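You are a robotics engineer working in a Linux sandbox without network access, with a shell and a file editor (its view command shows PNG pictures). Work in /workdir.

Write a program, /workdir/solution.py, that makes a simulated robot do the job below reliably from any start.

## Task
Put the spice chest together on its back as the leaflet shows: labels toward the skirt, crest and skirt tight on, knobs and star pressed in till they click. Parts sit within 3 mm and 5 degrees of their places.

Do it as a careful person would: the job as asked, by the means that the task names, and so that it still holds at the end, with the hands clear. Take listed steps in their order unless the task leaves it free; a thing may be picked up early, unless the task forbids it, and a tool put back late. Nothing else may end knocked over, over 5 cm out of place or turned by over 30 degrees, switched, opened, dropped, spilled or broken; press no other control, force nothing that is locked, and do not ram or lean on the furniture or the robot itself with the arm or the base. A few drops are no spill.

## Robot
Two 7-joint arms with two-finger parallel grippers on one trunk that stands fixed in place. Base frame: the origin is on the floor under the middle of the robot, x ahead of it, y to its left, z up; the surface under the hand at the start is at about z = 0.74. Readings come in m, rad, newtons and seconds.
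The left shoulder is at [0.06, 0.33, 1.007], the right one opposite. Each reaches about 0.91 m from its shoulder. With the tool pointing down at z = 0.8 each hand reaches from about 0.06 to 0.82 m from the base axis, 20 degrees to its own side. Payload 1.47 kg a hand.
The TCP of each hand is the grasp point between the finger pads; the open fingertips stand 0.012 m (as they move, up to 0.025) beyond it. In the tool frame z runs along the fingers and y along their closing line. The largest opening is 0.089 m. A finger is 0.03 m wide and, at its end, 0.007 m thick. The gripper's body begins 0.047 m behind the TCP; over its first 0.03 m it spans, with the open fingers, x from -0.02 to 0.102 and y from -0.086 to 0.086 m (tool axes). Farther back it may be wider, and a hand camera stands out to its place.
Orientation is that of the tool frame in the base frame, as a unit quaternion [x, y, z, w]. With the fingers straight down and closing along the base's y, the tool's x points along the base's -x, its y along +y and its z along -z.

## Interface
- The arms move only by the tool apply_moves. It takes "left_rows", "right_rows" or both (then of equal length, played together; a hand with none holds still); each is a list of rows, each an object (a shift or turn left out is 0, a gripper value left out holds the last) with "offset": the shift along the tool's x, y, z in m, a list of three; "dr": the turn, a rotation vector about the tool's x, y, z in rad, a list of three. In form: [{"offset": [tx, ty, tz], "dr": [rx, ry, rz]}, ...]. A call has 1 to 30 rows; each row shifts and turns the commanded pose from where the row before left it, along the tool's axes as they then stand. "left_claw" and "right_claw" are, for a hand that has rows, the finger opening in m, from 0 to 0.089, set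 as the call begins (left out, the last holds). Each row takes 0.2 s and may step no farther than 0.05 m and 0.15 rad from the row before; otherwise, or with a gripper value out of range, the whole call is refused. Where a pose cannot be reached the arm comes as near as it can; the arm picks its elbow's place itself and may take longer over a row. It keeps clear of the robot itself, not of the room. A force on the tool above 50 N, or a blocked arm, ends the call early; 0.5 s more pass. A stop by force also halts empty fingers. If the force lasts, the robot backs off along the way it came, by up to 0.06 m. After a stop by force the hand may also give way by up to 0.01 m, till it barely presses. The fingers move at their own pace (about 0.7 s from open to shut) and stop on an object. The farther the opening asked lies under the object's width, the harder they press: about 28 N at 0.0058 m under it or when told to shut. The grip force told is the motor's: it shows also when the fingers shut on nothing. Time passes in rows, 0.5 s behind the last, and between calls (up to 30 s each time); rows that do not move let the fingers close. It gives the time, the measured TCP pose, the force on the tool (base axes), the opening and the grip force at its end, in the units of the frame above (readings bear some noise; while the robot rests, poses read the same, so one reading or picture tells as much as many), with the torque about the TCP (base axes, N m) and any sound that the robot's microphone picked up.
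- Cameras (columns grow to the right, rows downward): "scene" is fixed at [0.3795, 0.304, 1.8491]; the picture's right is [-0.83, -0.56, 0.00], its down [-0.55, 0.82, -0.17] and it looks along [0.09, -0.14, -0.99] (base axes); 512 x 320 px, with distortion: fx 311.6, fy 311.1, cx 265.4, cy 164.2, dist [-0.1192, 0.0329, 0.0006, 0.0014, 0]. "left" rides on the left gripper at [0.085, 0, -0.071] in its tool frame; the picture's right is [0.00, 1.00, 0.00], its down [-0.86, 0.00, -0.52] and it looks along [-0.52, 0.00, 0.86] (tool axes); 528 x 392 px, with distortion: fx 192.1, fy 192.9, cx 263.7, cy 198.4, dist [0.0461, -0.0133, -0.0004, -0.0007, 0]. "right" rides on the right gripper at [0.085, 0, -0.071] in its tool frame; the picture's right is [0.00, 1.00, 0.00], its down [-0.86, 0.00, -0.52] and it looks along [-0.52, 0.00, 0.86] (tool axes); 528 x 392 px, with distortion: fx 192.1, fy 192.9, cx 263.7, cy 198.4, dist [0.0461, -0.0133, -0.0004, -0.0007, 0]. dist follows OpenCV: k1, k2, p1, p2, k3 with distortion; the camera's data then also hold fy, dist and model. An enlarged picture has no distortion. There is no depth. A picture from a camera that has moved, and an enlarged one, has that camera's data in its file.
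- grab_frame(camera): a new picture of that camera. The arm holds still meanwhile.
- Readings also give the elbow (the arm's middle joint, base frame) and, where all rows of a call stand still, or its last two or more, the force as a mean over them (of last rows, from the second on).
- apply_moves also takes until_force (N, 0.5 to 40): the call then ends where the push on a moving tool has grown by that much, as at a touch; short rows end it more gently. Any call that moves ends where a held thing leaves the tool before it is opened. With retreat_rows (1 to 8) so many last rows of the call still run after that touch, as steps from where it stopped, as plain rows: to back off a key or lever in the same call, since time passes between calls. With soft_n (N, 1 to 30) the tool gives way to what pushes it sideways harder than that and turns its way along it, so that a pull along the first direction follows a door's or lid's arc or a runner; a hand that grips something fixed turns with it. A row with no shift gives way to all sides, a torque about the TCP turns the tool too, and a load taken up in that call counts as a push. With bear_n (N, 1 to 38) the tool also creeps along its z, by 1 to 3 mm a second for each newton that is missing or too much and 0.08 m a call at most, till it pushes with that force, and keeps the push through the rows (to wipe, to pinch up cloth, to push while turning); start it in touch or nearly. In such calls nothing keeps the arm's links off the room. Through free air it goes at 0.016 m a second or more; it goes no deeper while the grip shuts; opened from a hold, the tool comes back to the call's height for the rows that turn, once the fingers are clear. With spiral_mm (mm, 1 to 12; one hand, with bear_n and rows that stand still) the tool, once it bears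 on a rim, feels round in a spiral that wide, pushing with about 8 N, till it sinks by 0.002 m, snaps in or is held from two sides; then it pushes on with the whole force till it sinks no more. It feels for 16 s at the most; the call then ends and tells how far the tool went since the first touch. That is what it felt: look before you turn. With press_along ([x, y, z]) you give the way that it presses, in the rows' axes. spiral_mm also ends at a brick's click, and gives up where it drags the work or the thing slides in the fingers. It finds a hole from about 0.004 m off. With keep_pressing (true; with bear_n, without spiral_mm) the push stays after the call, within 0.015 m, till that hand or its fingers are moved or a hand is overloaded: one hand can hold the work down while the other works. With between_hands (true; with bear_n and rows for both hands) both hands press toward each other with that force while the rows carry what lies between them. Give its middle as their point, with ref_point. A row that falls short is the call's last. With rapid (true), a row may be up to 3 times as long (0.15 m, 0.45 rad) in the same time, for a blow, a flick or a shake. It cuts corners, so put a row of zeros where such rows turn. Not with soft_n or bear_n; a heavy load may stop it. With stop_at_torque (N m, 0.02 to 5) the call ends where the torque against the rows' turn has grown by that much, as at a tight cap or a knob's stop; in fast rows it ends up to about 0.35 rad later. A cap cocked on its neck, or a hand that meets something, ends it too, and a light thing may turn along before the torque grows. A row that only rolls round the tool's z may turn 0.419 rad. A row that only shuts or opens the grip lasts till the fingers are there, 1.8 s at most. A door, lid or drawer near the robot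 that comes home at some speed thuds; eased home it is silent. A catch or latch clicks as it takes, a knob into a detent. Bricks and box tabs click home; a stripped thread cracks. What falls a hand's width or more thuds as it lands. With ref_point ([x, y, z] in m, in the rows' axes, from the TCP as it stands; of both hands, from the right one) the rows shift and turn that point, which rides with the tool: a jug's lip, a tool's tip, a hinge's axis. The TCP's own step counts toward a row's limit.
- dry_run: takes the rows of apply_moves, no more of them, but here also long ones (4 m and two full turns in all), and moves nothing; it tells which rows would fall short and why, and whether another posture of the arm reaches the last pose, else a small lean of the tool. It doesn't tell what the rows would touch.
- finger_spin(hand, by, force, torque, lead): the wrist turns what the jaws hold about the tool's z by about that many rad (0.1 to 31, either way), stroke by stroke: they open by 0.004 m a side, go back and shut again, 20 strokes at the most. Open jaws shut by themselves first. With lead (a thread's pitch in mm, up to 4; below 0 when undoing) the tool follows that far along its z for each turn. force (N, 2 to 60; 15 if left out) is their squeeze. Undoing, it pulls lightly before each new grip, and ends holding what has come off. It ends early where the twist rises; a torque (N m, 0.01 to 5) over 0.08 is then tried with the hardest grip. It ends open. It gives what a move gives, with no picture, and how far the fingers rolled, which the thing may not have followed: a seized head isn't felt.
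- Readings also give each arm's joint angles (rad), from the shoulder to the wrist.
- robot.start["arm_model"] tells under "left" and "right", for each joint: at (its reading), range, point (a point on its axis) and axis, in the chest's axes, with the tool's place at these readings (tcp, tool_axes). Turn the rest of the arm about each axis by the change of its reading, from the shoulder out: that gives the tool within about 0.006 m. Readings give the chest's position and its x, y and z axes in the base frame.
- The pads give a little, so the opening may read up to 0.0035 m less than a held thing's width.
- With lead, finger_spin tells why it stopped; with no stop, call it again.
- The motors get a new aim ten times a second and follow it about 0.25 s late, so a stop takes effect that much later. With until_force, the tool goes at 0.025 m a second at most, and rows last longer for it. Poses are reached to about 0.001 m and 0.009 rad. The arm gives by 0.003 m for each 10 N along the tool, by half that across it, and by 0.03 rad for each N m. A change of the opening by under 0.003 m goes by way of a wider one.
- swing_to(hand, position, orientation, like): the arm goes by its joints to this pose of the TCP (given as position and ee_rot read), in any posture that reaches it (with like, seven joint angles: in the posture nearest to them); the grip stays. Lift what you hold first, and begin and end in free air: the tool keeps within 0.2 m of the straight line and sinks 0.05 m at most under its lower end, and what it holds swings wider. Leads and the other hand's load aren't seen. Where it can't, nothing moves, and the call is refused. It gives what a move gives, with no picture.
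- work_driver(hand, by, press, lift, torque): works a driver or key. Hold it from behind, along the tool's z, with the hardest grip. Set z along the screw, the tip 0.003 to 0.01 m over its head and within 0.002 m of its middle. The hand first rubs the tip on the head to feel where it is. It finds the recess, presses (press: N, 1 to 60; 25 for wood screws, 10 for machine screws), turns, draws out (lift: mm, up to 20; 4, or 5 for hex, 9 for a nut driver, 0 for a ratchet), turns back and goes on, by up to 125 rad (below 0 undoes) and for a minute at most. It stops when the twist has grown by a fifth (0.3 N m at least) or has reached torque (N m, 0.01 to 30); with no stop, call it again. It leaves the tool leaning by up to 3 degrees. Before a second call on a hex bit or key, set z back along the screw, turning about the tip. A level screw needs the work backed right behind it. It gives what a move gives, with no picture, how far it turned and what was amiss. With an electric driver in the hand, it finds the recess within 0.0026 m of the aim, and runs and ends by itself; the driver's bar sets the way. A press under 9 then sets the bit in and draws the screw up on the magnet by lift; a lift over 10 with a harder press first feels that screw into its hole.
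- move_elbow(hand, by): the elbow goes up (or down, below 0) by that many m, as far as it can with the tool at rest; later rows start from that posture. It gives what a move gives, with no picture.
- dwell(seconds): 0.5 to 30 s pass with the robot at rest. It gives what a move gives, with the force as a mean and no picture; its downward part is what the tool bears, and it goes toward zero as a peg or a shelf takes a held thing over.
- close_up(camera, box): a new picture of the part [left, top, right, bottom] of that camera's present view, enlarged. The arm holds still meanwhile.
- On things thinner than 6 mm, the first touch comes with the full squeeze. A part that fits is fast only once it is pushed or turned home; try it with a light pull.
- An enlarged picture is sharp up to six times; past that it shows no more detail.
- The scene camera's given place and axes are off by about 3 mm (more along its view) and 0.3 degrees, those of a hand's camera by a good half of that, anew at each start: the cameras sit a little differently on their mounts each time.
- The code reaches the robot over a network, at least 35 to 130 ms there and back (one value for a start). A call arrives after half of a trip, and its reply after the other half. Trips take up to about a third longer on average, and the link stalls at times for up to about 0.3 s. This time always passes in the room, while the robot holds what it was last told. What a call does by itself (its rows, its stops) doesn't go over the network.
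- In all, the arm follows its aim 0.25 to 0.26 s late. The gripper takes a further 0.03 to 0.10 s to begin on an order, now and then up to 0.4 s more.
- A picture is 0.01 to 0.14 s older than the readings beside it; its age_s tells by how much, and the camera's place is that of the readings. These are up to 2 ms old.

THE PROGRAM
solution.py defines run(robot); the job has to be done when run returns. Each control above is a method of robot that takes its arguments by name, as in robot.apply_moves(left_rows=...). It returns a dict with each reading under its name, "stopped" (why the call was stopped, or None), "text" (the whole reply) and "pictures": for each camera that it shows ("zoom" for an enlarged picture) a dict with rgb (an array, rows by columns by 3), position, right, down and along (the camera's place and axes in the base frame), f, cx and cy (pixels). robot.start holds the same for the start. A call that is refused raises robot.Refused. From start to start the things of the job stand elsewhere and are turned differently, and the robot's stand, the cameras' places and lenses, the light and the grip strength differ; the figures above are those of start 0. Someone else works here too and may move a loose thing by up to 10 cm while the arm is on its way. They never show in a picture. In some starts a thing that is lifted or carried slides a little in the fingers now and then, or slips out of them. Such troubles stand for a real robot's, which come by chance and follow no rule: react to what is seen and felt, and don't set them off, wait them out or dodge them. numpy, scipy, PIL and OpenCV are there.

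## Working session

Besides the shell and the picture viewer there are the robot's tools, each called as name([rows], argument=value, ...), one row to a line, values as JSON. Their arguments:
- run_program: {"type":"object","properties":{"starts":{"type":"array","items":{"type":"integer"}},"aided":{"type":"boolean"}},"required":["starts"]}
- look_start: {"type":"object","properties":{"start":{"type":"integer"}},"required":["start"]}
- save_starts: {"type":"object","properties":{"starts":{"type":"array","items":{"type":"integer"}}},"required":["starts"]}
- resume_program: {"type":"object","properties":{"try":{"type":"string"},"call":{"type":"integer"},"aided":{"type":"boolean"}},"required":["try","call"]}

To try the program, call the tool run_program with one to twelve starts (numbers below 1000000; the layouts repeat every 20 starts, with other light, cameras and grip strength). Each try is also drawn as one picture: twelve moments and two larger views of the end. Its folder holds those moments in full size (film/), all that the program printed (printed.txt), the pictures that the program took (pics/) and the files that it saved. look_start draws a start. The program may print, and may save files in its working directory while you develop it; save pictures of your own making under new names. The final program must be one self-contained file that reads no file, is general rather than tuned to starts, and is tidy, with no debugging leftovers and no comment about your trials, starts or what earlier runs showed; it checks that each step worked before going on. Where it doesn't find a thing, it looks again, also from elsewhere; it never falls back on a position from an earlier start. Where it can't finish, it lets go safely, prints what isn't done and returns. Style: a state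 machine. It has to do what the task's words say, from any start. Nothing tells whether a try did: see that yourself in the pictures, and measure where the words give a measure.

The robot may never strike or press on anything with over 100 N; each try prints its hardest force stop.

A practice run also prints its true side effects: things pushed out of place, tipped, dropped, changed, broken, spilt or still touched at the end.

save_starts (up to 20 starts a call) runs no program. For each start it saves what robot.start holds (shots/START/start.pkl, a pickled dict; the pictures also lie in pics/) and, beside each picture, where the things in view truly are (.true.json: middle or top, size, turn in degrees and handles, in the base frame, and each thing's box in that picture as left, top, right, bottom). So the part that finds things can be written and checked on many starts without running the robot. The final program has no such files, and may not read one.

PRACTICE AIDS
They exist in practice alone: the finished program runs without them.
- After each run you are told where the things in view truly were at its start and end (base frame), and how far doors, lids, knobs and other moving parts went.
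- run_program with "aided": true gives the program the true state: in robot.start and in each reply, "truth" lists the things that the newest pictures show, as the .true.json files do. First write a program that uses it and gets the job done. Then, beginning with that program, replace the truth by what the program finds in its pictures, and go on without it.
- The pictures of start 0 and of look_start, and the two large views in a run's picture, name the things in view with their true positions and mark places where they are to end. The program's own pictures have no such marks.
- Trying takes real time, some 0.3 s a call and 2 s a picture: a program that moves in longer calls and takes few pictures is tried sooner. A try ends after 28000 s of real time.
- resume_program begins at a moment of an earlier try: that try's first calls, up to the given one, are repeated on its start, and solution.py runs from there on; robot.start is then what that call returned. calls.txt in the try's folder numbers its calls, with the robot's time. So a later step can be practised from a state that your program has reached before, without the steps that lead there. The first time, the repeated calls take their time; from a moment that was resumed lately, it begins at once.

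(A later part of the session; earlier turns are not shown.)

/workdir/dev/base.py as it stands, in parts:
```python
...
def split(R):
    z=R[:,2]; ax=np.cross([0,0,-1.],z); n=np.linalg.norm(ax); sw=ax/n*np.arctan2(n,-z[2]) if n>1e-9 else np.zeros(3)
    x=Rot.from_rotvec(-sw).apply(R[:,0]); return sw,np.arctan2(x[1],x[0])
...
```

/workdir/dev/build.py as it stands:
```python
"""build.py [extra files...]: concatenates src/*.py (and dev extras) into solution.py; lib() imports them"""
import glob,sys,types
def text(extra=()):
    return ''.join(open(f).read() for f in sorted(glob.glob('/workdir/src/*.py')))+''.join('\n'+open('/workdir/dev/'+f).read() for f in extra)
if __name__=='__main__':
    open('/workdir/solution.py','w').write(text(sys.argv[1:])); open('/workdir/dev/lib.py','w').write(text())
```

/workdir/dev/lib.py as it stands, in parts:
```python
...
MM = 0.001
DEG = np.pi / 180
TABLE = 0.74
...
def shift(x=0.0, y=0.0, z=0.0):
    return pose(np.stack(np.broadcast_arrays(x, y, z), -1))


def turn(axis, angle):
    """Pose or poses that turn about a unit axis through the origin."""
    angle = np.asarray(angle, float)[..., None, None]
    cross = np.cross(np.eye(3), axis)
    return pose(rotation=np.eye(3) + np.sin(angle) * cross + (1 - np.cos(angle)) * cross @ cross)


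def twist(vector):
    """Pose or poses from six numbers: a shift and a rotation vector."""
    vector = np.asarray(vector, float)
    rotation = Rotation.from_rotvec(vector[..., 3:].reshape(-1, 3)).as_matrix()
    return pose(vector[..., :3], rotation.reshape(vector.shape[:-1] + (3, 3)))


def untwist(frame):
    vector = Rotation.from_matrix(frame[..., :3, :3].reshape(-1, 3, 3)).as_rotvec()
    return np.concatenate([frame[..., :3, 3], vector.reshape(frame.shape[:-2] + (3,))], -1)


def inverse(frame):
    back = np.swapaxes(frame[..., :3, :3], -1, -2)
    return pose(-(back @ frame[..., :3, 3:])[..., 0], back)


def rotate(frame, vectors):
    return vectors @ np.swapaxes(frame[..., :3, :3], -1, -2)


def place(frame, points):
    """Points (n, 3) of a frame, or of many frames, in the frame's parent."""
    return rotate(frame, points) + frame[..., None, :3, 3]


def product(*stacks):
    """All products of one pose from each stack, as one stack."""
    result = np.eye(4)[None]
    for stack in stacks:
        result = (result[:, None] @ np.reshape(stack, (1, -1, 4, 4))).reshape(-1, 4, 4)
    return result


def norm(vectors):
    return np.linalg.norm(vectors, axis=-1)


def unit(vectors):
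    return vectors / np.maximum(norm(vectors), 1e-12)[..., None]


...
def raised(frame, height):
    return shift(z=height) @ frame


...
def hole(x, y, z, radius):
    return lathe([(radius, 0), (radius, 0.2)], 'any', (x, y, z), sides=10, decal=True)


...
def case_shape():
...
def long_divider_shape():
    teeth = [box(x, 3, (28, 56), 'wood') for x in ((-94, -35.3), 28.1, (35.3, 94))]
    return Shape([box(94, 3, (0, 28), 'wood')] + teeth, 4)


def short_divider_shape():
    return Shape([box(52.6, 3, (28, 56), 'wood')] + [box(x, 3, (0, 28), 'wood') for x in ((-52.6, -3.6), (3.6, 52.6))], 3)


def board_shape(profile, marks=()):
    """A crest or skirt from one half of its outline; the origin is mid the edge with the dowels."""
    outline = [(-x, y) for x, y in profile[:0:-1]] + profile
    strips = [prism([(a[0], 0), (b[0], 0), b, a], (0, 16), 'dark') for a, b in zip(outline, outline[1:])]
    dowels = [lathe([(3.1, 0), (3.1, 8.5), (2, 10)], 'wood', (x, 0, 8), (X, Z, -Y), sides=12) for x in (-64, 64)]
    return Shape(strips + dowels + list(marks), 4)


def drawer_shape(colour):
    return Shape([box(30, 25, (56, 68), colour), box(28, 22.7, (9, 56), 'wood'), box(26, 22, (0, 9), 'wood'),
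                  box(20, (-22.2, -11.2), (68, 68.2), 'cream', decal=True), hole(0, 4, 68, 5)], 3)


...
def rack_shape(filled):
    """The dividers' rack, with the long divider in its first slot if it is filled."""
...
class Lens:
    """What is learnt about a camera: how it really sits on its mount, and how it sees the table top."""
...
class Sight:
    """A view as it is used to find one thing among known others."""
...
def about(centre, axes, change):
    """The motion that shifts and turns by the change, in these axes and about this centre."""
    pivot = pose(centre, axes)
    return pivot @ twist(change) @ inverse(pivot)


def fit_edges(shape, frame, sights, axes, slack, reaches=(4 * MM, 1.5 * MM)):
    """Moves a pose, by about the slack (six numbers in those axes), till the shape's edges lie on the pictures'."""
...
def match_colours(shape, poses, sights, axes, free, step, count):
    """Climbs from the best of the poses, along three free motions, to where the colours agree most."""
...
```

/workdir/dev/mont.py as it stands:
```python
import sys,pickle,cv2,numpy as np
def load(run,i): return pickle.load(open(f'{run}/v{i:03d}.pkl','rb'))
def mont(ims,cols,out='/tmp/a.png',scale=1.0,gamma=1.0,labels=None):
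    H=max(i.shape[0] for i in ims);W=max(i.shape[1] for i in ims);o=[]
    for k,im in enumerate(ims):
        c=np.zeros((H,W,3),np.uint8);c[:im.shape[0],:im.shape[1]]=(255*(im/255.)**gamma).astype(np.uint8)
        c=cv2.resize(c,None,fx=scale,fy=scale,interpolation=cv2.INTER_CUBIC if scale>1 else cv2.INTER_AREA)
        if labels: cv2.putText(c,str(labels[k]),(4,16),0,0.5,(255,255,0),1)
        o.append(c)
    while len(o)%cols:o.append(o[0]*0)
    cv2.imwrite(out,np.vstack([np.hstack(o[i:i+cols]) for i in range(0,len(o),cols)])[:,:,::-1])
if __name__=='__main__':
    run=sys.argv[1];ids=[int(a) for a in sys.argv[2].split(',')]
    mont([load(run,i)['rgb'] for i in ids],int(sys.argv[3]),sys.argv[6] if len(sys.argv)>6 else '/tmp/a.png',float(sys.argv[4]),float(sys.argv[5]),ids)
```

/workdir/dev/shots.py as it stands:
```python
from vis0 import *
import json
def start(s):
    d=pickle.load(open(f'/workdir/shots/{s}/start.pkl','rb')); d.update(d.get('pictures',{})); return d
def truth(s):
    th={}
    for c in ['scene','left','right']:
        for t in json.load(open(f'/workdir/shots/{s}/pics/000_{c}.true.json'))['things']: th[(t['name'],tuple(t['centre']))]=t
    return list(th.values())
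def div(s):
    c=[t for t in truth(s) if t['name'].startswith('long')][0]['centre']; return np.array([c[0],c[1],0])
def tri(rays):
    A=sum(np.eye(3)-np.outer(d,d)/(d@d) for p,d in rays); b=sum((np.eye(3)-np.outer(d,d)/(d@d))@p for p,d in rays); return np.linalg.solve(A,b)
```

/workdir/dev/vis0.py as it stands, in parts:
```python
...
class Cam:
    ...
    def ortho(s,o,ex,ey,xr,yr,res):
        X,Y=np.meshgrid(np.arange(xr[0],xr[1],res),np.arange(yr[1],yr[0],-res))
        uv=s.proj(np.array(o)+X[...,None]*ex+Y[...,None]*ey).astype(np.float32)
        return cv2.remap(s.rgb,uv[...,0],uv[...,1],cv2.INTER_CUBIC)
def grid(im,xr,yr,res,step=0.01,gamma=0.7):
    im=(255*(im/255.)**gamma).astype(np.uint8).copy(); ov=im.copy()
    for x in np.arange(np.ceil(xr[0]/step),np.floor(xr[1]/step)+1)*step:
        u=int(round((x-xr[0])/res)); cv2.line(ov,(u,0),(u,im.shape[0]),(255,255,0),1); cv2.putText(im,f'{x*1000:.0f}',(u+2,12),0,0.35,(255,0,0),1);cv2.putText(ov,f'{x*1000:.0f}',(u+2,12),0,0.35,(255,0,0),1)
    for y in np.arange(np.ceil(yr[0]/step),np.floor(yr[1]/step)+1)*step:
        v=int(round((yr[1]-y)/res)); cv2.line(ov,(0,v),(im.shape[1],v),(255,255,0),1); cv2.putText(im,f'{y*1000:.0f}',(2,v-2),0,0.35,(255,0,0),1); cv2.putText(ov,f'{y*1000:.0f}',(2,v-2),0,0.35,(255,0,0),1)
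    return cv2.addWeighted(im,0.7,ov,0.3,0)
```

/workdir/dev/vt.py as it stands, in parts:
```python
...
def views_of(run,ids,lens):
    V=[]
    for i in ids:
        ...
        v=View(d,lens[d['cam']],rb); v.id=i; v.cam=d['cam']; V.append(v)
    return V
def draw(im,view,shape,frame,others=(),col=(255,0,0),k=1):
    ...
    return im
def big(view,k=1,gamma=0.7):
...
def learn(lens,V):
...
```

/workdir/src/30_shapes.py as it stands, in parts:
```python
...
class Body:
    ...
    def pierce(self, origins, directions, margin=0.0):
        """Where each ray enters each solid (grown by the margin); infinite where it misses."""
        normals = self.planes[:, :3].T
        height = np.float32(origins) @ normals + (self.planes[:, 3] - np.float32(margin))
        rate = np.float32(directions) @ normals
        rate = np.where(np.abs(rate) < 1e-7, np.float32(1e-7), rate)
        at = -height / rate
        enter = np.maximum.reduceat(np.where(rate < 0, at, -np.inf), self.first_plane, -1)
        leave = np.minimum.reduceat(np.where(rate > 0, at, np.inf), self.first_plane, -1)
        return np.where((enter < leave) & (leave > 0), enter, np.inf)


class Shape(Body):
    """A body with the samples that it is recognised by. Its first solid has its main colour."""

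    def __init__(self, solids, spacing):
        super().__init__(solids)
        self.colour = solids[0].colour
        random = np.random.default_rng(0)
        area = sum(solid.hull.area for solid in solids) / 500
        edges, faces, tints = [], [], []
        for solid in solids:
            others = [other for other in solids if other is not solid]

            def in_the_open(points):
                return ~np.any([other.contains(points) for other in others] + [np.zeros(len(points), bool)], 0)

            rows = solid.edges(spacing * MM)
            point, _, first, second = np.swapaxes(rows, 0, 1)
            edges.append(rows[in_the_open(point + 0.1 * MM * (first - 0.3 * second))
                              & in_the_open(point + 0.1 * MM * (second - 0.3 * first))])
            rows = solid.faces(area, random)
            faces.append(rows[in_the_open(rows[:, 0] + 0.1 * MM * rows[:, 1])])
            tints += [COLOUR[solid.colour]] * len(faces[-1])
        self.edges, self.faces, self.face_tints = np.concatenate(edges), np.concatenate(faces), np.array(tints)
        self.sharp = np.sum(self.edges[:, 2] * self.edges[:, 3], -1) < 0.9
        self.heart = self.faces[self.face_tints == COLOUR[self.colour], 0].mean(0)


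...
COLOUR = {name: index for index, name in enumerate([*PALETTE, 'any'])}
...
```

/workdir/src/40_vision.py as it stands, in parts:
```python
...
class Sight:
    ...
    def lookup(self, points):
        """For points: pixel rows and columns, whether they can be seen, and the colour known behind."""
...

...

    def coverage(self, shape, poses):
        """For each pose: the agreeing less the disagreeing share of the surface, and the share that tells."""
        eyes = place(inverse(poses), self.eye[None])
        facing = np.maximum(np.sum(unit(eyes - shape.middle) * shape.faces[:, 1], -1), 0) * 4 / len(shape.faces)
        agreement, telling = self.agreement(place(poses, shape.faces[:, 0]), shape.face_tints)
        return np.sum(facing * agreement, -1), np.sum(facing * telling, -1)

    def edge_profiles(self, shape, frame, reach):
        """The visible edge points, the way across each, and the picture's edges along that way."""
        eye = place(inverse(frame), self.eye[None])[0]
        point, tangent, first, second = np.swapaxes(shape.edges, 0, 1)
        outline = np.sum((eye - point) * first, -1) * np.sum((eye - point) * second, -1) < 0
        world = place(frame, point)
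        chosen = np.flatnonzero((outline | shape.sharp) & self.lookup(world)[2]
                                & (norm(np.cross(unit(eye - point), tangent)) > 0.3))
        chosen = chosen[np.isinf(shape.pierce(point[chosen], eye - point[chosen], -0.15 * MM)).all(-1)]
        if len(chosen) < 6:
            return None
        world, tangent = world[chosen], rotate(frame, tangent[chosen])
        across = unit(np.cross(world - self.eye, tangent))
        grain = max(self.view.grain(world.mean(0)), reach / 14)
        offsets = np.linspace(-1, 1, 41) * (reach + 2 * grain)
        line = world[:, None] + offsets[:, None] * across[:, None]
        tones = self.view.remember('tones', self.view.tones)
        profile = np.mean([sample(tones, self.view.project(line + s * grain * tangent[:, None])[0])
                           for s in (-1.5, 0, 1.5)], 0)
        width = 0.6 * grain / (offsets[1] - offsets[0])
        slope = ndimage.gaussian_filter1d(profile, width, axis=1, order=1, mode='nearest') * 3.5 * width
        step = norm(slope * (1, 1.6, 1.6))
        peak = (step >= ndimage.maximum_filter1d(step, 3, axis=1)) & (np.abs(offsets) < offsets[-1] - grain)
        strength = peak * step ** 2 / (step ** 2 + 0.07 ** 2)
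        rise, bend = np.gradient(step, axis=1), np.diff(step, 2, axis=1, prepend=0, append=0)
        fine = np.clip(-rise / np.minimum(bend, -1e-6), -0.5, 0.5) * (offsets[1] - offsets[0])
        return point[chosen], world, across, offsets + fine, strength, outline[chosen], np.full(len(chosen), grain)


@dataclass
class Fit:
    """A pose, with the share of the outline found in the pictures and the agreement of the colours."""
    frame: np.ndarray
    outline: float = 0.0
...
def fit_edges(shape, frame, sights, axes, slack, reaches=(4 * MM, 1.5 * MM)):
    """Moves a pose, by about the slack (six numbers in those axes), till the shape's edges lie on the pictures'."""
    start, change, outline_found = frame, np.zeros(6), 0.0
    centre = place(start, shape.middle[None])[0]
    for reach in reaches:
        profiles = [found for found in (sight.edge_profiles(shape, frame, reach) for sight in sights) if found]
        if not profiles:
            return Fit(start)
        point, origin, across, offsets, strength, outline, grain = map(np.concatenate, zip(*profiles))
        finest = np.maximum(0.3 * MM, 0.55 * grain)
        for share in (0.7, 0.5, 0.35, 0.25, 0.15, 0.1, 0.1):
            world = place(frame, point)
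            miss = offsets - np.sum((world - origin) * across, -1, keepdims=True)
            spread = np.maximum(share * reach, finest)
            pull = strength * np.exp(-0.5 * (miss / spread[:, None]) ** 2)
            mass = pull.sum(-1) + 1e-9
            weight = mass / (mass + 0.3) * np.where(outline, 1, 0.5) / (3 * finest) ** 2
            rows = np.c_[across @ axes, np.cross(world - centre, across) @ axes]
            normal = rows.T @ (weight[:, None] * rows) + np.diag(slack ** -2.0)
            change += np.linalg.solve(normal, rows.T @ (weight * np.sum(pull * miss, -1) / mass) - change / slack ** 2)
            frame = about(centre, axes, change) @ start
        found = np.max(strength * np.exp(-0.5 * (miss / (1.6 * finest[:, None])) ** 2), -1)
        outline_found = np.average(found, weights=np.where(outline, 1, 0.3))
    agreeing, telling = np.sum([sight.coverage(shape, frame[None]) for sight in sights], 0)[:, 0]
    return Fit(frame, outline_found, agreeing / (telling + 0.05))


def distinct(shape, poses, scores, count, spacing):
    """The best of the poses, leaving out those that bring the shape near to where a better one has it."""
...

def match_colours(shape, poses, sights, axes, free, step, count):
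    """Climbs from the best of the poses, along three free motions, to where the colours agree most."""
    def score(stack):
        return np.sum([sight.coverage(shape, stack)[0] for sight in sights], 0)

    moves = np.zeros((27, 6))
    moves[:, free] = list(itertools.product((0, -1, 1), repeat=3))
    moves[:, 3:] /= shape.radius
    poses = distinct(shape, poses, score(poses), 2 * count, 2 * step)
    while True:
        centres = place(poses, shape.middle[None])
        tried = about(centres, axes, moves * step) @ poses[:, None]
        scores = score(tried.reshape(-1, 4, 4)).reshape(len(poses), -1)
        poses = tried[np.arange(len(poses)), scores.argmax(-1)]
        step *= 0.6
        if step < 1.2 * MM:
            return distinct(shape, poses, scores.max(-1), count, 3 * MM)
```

View /tmp/a.png

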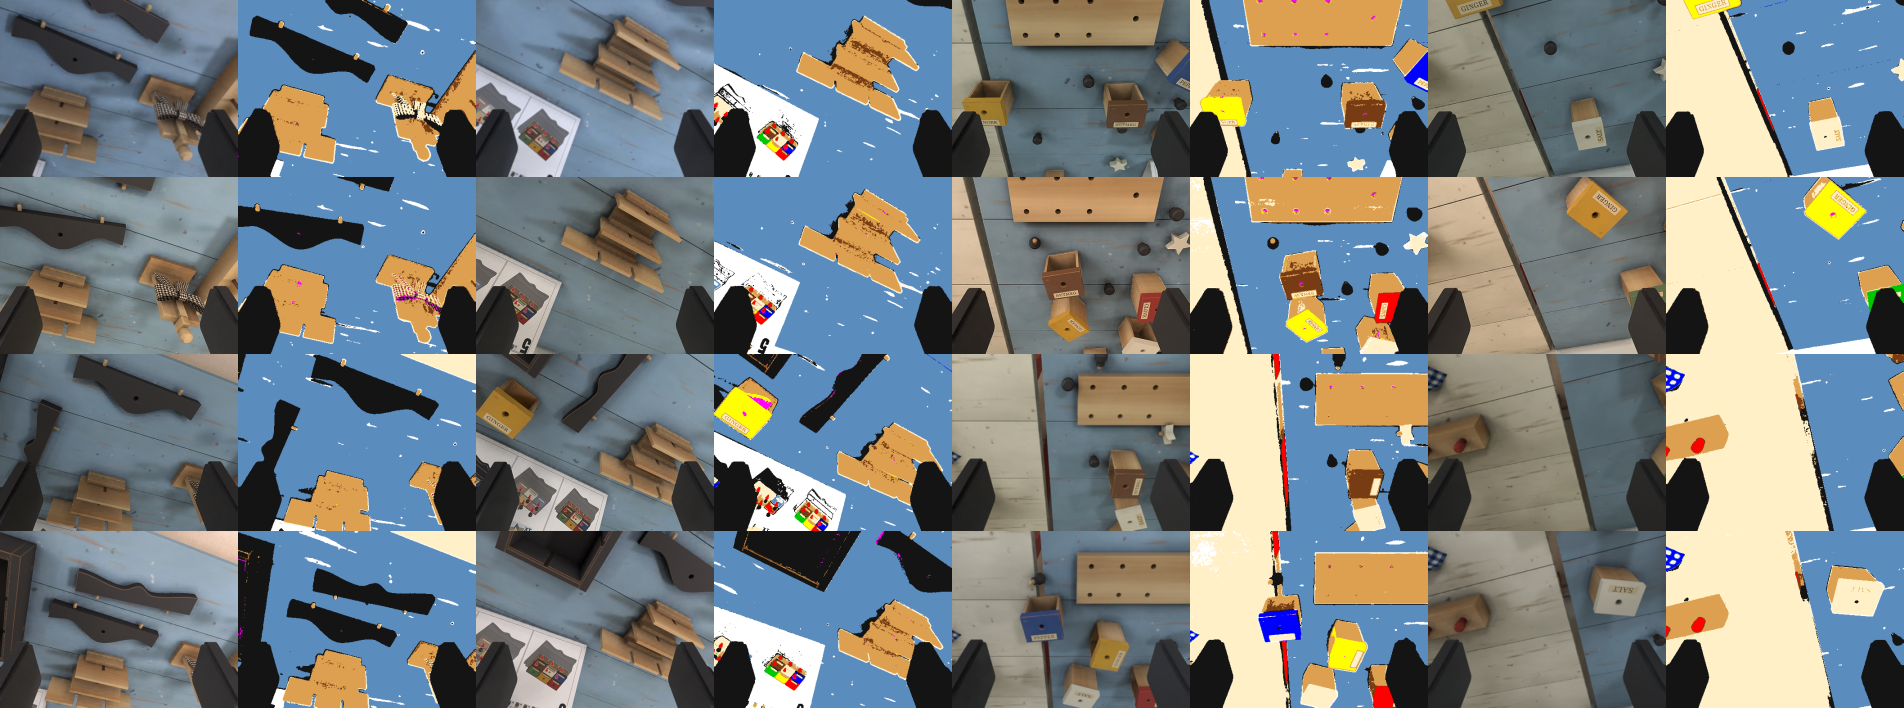

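```bash
cd /workdir/dev; cat >> vt.py <<'EOF'
CREST=[(0,55.5),(5,55),(10,53.7),(20,49),(40,35),(50,29),(60,25),(68,24),(80,26.3),(102.6,31.2)]
SKIRT=[(0,32.7),(5,31.3),(15,24.5),(20,22),(27,21),(40,22.3),(60,26.5),(80,32),(92,34.3),(102.6,35)]
def true_pose(t):
    n=t['name']; T=shift(t['centre'][0],t['centre'][1],TABLE)@turn(Z,t['yaw']*DEG)
    if 'divider' in n: T=raised(T,.008)
    if 'crest' in n: T=T@shift(y=-.0228)
    if 'skirt' in n: T=T@shift(y=-.0125)
    return T
EOF
cat > t2.py <<'EOF'
from vt import *
SH={'case':case_shape(),'long':long_divider_shape(),'short':short_divider_shape(),'rack':rack_shape(0),'green':drawer_shape('green'),'crest':board_shape(CREST,[hole(0,28.5,16,5)]),'skirt':board_shape(SKIRT)}
lens={'left':Lens(twist(np.load('/tmp/corr4L.npy'))),'right':Lens()}
V=views_of('../runs/004_start4',range(1,24),lens); learn(lens,V)
T={}
for t in truth(4):
    for k in SH:
        if k in t['name'].split(): T[k]=true_pose(t)
rng=np.random.default_rng(0); ims=[]
flat=np.array([10,10,.3,3,3,100])*MM
for k,ids in (('case',(1,2,4,6,9)),('green',(10,11,12,13)),('crest',(16,17)),('skirt',(18,19)),('long',(14,15)),('short',(14,15))):
    for i in ids:
        v=V[i-1]; t=time.time(); s=[Sight(v,[])]
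        T0=about(T[k][:3,3],np.eye(3),[.002,-.002,0,0,0,.02])@T[k]
        f=fit_edges(SH[k],T0,s,np.eye(3),flat); t1=time.time()
        T1=about(T[k][:3,3],np.eye(3),[.012,-.008,0,0,0,.15])@T[k]
        P=match_colours(SH[k],T1[None],s,np.eye(3),[0,1,5],.01,1); t2=time.time()
        print(k,i,np.round(untwist(inverse(T[k])@f.frame)*1000,1),round(f.outline,2),round(f.colour,2),round(t1-t,3),'| colour',np.round(untwist(inverse(T[k])@P[0])*1000,1)[[0,1,5]],round(t2-t1,3))
        if i in (2,9,11,16,15,12): ims.append(draw(big(v),v,SH[k],f.frame))
v=V[13]; ims.append(draw(big(v),v,SH['rack'],T['long']@shift(y=-.044,z=-.008)))
v=V[14]; ims.append(draw(big(v),v,SH['rack'],T['long']@shift(y=-.044,z=-.008)))
mont(ims,3,'/tmp/a.png',1.1)
EOF
python t2.py
```

```text
case 1 [-0.8 -0.5 -0.3 -0.3 -0.5 -9.9] 0.72 0.9 0.069 | colour [-0.7  0.7  4.4] 0.012
case 2 [-0.8  0.1 -0.6  0.4 -1.3 -7.8] 0.74 0.89 0.059 | colour [-0.7  1.2  4.4] 0.011
case 4 [ 0.3  0.1 -0.1  0.2 -0.4 -6.5] 0.78 0.88 0.078 | colour [-4.   3.4 50.2] 0.015
case 6 [-0.1  0.6 -0.3  0.5 -0.7 -7.2] 0.73 0.81 0.073 | colour [ -5.2  10.9 157.1] 0.01
case 9 [ 0.5  0.4  0.2 -0.6 -0.3 -5. ] 0.67 0.83 0.052 | colour [ -7.4  16.3 229.6] 0.011
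green 10 [-0.2 -0.1 -0.1 -0.  -0.4 -2.1] 0.87 0.7 0.057 | colour [ -2.2  -0.6 108.3] 0.012
green 11 [-0.1  0.2 -0.1  0.6 -1.4 -5.9] 0.72 0.75 0.054 | colour [ -2.2  -0.6 108.3] 0.011
green 12 [ 0.3 -0.9 -0.1 -0.9 -0.2 -5. ] 0.78 0.69 0.063 | colour [ -2.4  -1.4 150. ] 0.012
green 13 [ 0.2  0.  -0.1  0.   0.  -1.3] 0.91 0.82 0.057 | colour [ -2.2  -0.6 133.3] 0.014
crest 16 [-0.3 -0.5  0.2 -0.1 -0.5  1.3] 0.66 0.91 0.066 | colour [  3.1  -1.1 -14.1] 0.01
crest 17 [-0.2 -0.2  0.2 -0.9 -0.5 -1.4] 0.76 0.91 0.066 | colour [ 0.7  0.  -1.8] 0.009
skirt 18 [ -0.1  -0.5  -0.1  -0.3  -0.1 -10.1] 0.77 0.94 0.06 | colour [-1.2 -0.4 -3.3] 0.011
skirt 19 [-0.4 -0.1 -0.  -0.3 -0.3 -8.4] 0.83 0.88 0.062 | colour [ -1.6  -0.3 -10.1] 0.01
long 14 [ 1.4  0.9 -0.   1.1 -0.3 13.2] 0.51 0.81 0.056 | colour [ 4.9 -0.2  2.6] 0.014
long 15 [ 0.1  0.1 -0.3 -1.6 -0.2 -0.9] 0.79 0.87 0.057 | colour [  1.5  -0.4 -10.6] 0.015
short 14 [-0.  -0.3 -0.  -1.7 -0.  -0.9] 0.91 0.77 0.013 | colour [ 11.7  22.2 514.7] 0.014
short 15 [ 0.1  0.2 -0.1 -1.1  0.  -1. ] 0.76 0.84 0.013 | colour [-0.6 -0.7 18.6] 0.014
```

View /tmp/a.png

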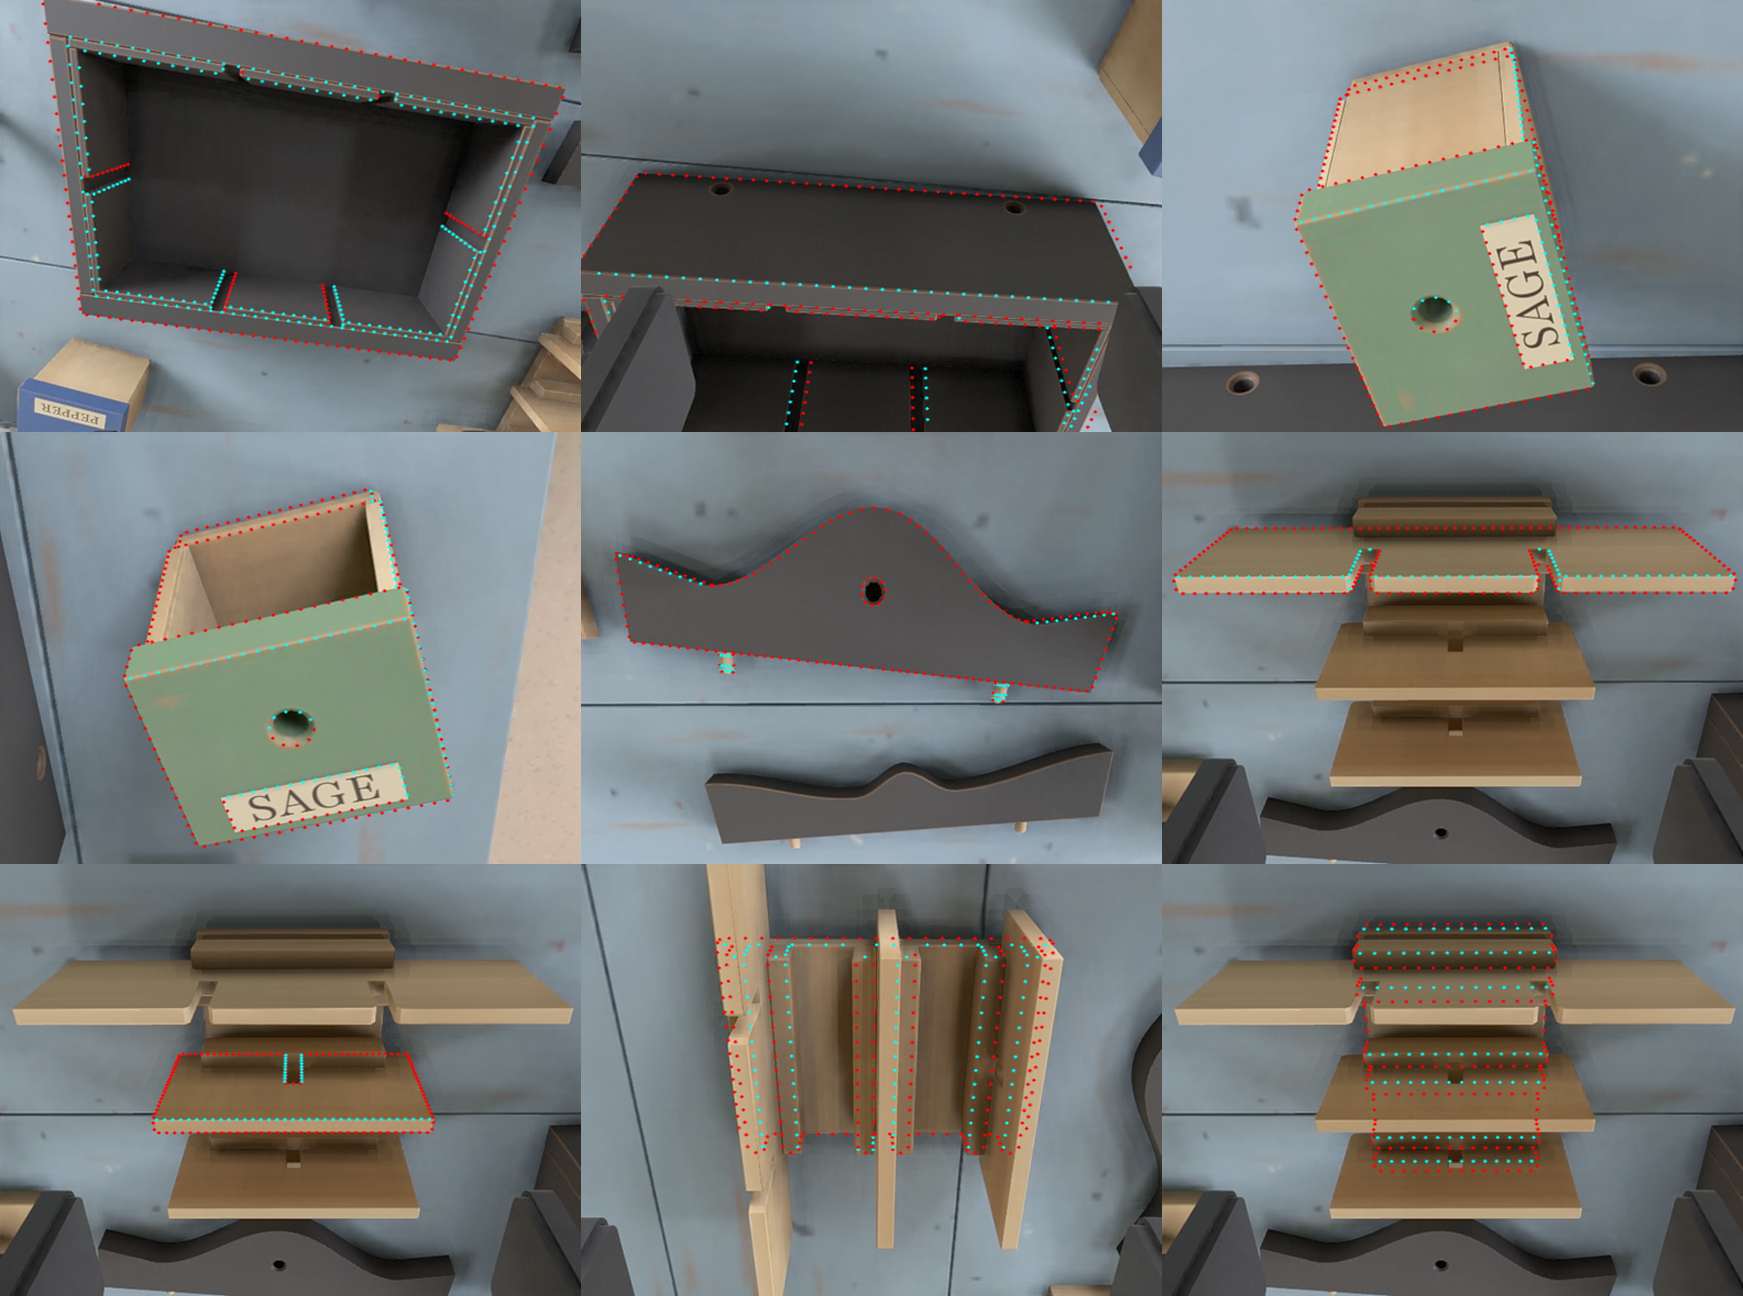

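```bash
cd /workdir/src; python - <<'EOF'
s=open('40_vision.py').read()
a=s.index('    def coverage(self'); b=s.index('        if len(chosen) < 6:')
s=s[:a]+'''    def coverage(self, shape, poses):
        """For each pose, roughly: the agreeing less the disagreeing share of the surface."""
        eyes = place(inverse(poses), self.eye[None])
        faces, tints = shape.faces[::3], shape.face_tints[::3]
        facing = np.maximum(np.sum(unit(eyes - shape.middle) * faces[:, 1], -1), 0)
        return np.average(self.agreement(place(poses, faces[:, 0]), tints)[0], -1, facing + 1e-6)

    def visible_edges(self, shape, frame):
        """The edge samples that the shape doesn't hide itself, and which of all are on an outline."""
        eye = place(inverse(frame), self.eye[None])[0]
        point, tangent, first, second = np.swapaxes(shape.edges, 0, 1)
        outline = np.sum((eye - point) * first, -1) * np.sum((eye - point) * second, -1) < 0
        chosen = np.flatnonzero((outline | shape.sharp) & (norm(np.cross(unit(eye - point), tangent)) > 0.3))
        return chosen[shape.shows(point[chosen], eye)], outline

    def probes(self, shape, frame):
        """Points of the shape that should show a colour (weight over 0) and points round it that should not."""
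        eye = place(inverse(frame), self.eye[None])[0]
        facing = np.sum(unit(eye - shape.faces[:, 0]) * shape.faces[:, 1], -1)
        faces = np.flatnonzero(facing > 0.1)
        faces = faces[shape.shows(shape.faces[faces, 0], eye)]
        edges, outline = self.visible_edges(shape, frame)
        edges = edges[outline[edges]][::2]
        point, tangent, first, second = np.swapaxes(shape.edges[edges], 0, 1)
        out = unit(np.cross(point - eye, tangent))
        out *= np.sign(np.sum(out * (first + second), -1, keepdims=True)) * (1.2 * MM + 0.02 * shape.radius)
        rim = np.isinf(shape.pierce(eye, point + out - eye)).all(-1)
        band = np.full(rim.sum(), 0.5 / max(rim.sum(), 1))
        return (np.concatenate([shape.faces[faces, 0], (point - out)[rim], (point + out)[rim]]),
                np.concatenate([shape.face_tints[faces], shape.edge_tints[edges][rim], shape.edge_tints[edges][rim]]),
                np.concatenate([facing[faces] / facing[faces].sum(), band, -band]))

    def colour_match(self, shape, frame):
        """The agreeing less the disagreeing share of the visible surface, and the share that tells anything."""
        points, tints, weights = self.probes(shape, frame)
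        agreement, telling = self.agreement(place(frame, points), tints)
        return agreement @ np.maximum(weights, 0) / 1.5, telling @ np.maximum(weights, 0) / 1.5

    def edge_profiles(self, shape, frame, reach):
        """The visible edge points, the way across each, and the picture's edges along that way."""
        chosen, outline = self.visible_edges(shape, frame)
        point, tangent = shape.edges[:, 0], shape.edges[:, 1]
        world = place(frame, point)
        chosen = chosen[self.lookup(world[chosen])[2]]
'''+s[b:]
s=s.replace("np.sum([sight.coverage(shape, frame[None]) for sight in sights], 0)[:, 0]","np.sum([sight.colour_match(shape, frame) for sight in sights], 0)")
s=s.replace("for s in (-1.5, 0, 1.5)], 0)","for s in (-0.8, 0.8)], 0)")
a=s.index('def match_colours')
s=s[:a]+'''def match_colours(shape, poses, sights, axes, free, step, count):
    """Climbs from the best of the poses, along three free motions, to where the colours agree most."""
    moves = np.zeros((27, 6))
    moves[:, free] = list(itertools.product((0, -1, 1), repeat=3))
    moves[:, 3:] /= shape.radius
    steps = step * 0.65 ** np.arange(max(2, np.log(0.9 * MM / step) / np.log(0.65)))
    rough = np.sum([sight.coverage(shape, poses) for sight in sights], 0)
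    peaks, heights = [], []
    for frame in distinct(shape, poses, rough, 2 * count, 1.5 * step):
        for i, size in enumerate(steps):
            if i % 3 == 0:
                probes = [sight.probes(shape, frame) for sight in sights]
            tried = about(place(frame, shape.middle[None])[0], axes, moves * size) @ frame
            scores = np.sum([sight.agreement(place(tried, points), tints)[0] @ weights
                             for sight, (points, tints, weights) in zip(sights, probes)], 0)
            frame = tried[scores.argmax()]
        peaks.append(frame)
        heights.append(scores.max())
    return distinct(shape, np.array(peaks), np.array(heights), count, 3 * MM)
'''
open('40_vision.py','w').write(s)
s=open('30_shapes.py').read()
s=s.replace('''        return np.where((enter < leave) & (leave > 0), enter, np.inf)
''','''        return np.where((enter < leave) & (leave > 0), enter, np.inf)

    def shows(self, points, eye):
        """Which points of its surface the body doesn't hide from the eye."""
        return np.isinf(self.pierce(points, eye - points, -0.15 * MM)).all(-1)
''')
s=s.replace("edges, faces, tints = [], [], []","edges, faces = [], []").replace('''            tints += [COLOUR[solid.colour]] * len(faces[-1])
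        self.edges, self.faces, self.face_tints = np.concatenate(edges), np.concatenate(faces), np.array(tints)
''','''        tints = [COLOUR[solid.colour] for solid in solids]
        self.edges, self.edge_tints = np.concatenate(edges), np.repeat(tints, [len(rows) for rows in edges])
        self.faces, self.face_tints = np.concatenate(faces), np.repeat(tints, [len(rows) for rows in faces])
''')
open('30_shapes.py','w').write(s)
EOF
cd ../dev; python build.py; python t2.py | cut -d'|' -f2 | tr '\n' ' '
cat > t3.py <<'EOF'
# side orthophotos of the drawer body, top orthophotos of the case
from vt import *
from vis0 import Cam,grid
corr=np.load('/tmp/corr4L.npy'); lens={'left':Lens(twist(corr)),'right':Lens()}
V=views_of('../runs/004_start4',range(1,24),lens); learn(lens,V)
flat=np.array([10,10,.3,3,3,100])*MM
T={k:true_pose(t) for t in truth(4) for k in ('case','green') if k in t['name'].split()}
G=fit_edges(drawer_shape('green'),T['green'],[Sight(V[i-1],[]) for i in (10,11,12,13)],np.eye(3),flat).frame
C=fit_edges(case_shape(),T['case'],[Sight(V[i-1],[]) for i in (2,4,6,8,9,10)],np.eye(3),flat).frame
ims=[]
for i,n,e,o in ((11,X,Y,.028),(11,-X,-Y,.028),(12,Y,-X,.0227)):
    c=Cam(load('../runs/004_start4',i),corr); eye=place(inverse(G),c.p[None])[0]
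    if eye@n<o: continue
    ims.append(grid(c.ortho(place(G,(n*o)[None])[0],rotate(G,e),Z,(-.035,.035),(-.005,.05),.00014),(-.035,.035),(-.005,.05),.00014,.005,.8))
for i,xr,yr in ((2,(.07,.11),(.035,.07)),(6,(.07,.11),(.035,.07)),(4,(-.11,-.07),(-.07,-.035)),(8,(-.11,-.07),(-.07,-.035)),(2,(-.11,-.07),(-.02,.015)),(6,(-.11,-.07),(-.02,.015)),(9,(.01,.05),(.035,.07)),(9,(.01,.05),(-.07,-.035)),(10,(.01,.05),(-.07,-.035)),(10,(.01,.05),(.035,.07))):
    c=Cam(load('../runs/004_start4',i),corr)
    ims.append(grid(c.ortho(place(C,np.array([[0,0,.062]]))[0],rotate(C,X),rotate(C,Y),xr,yr,.00009),xr,yr,.00009,.005,.5))
mont(ims,4,'/tmp/a.png',0.85)
EOF
python t3.py
```

```text
 colour [-1.4 -0.1 -7.3] 0.013  colour [-0.2  0.2  6.9] 0.011  colour [  0.1   0.2 -17.3] 0.012  colour [-1.1 -1.  32.9] 0.012  colour [-8.1 10.3 98.3] 0.015  colour [ 0.9 -0.5 -3. ] 0.013  colour [  1.4  -0.2 -16.5] 0.01  colour [  0.4  -1.5 -10. ] 0.011  colour [-0.2 -1.  46.9] 0.007  colour [-0.4 -0.7 -6.6] 0.012  colour [  1.7   1.4 -23.5] 0.014  colour [-1.7  0.1 -6.6] 0.012  colour [ -1.9   0.1 -23.6] 0.015  colour [14.6  0.5  5. ] 0.011  colour [ 0.1 -1.3 -8.4] 0.012  colour [-0.5 -0.3 -9.7] 0.007  colour [-0.4  0.4 20.5] 0.013 
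```

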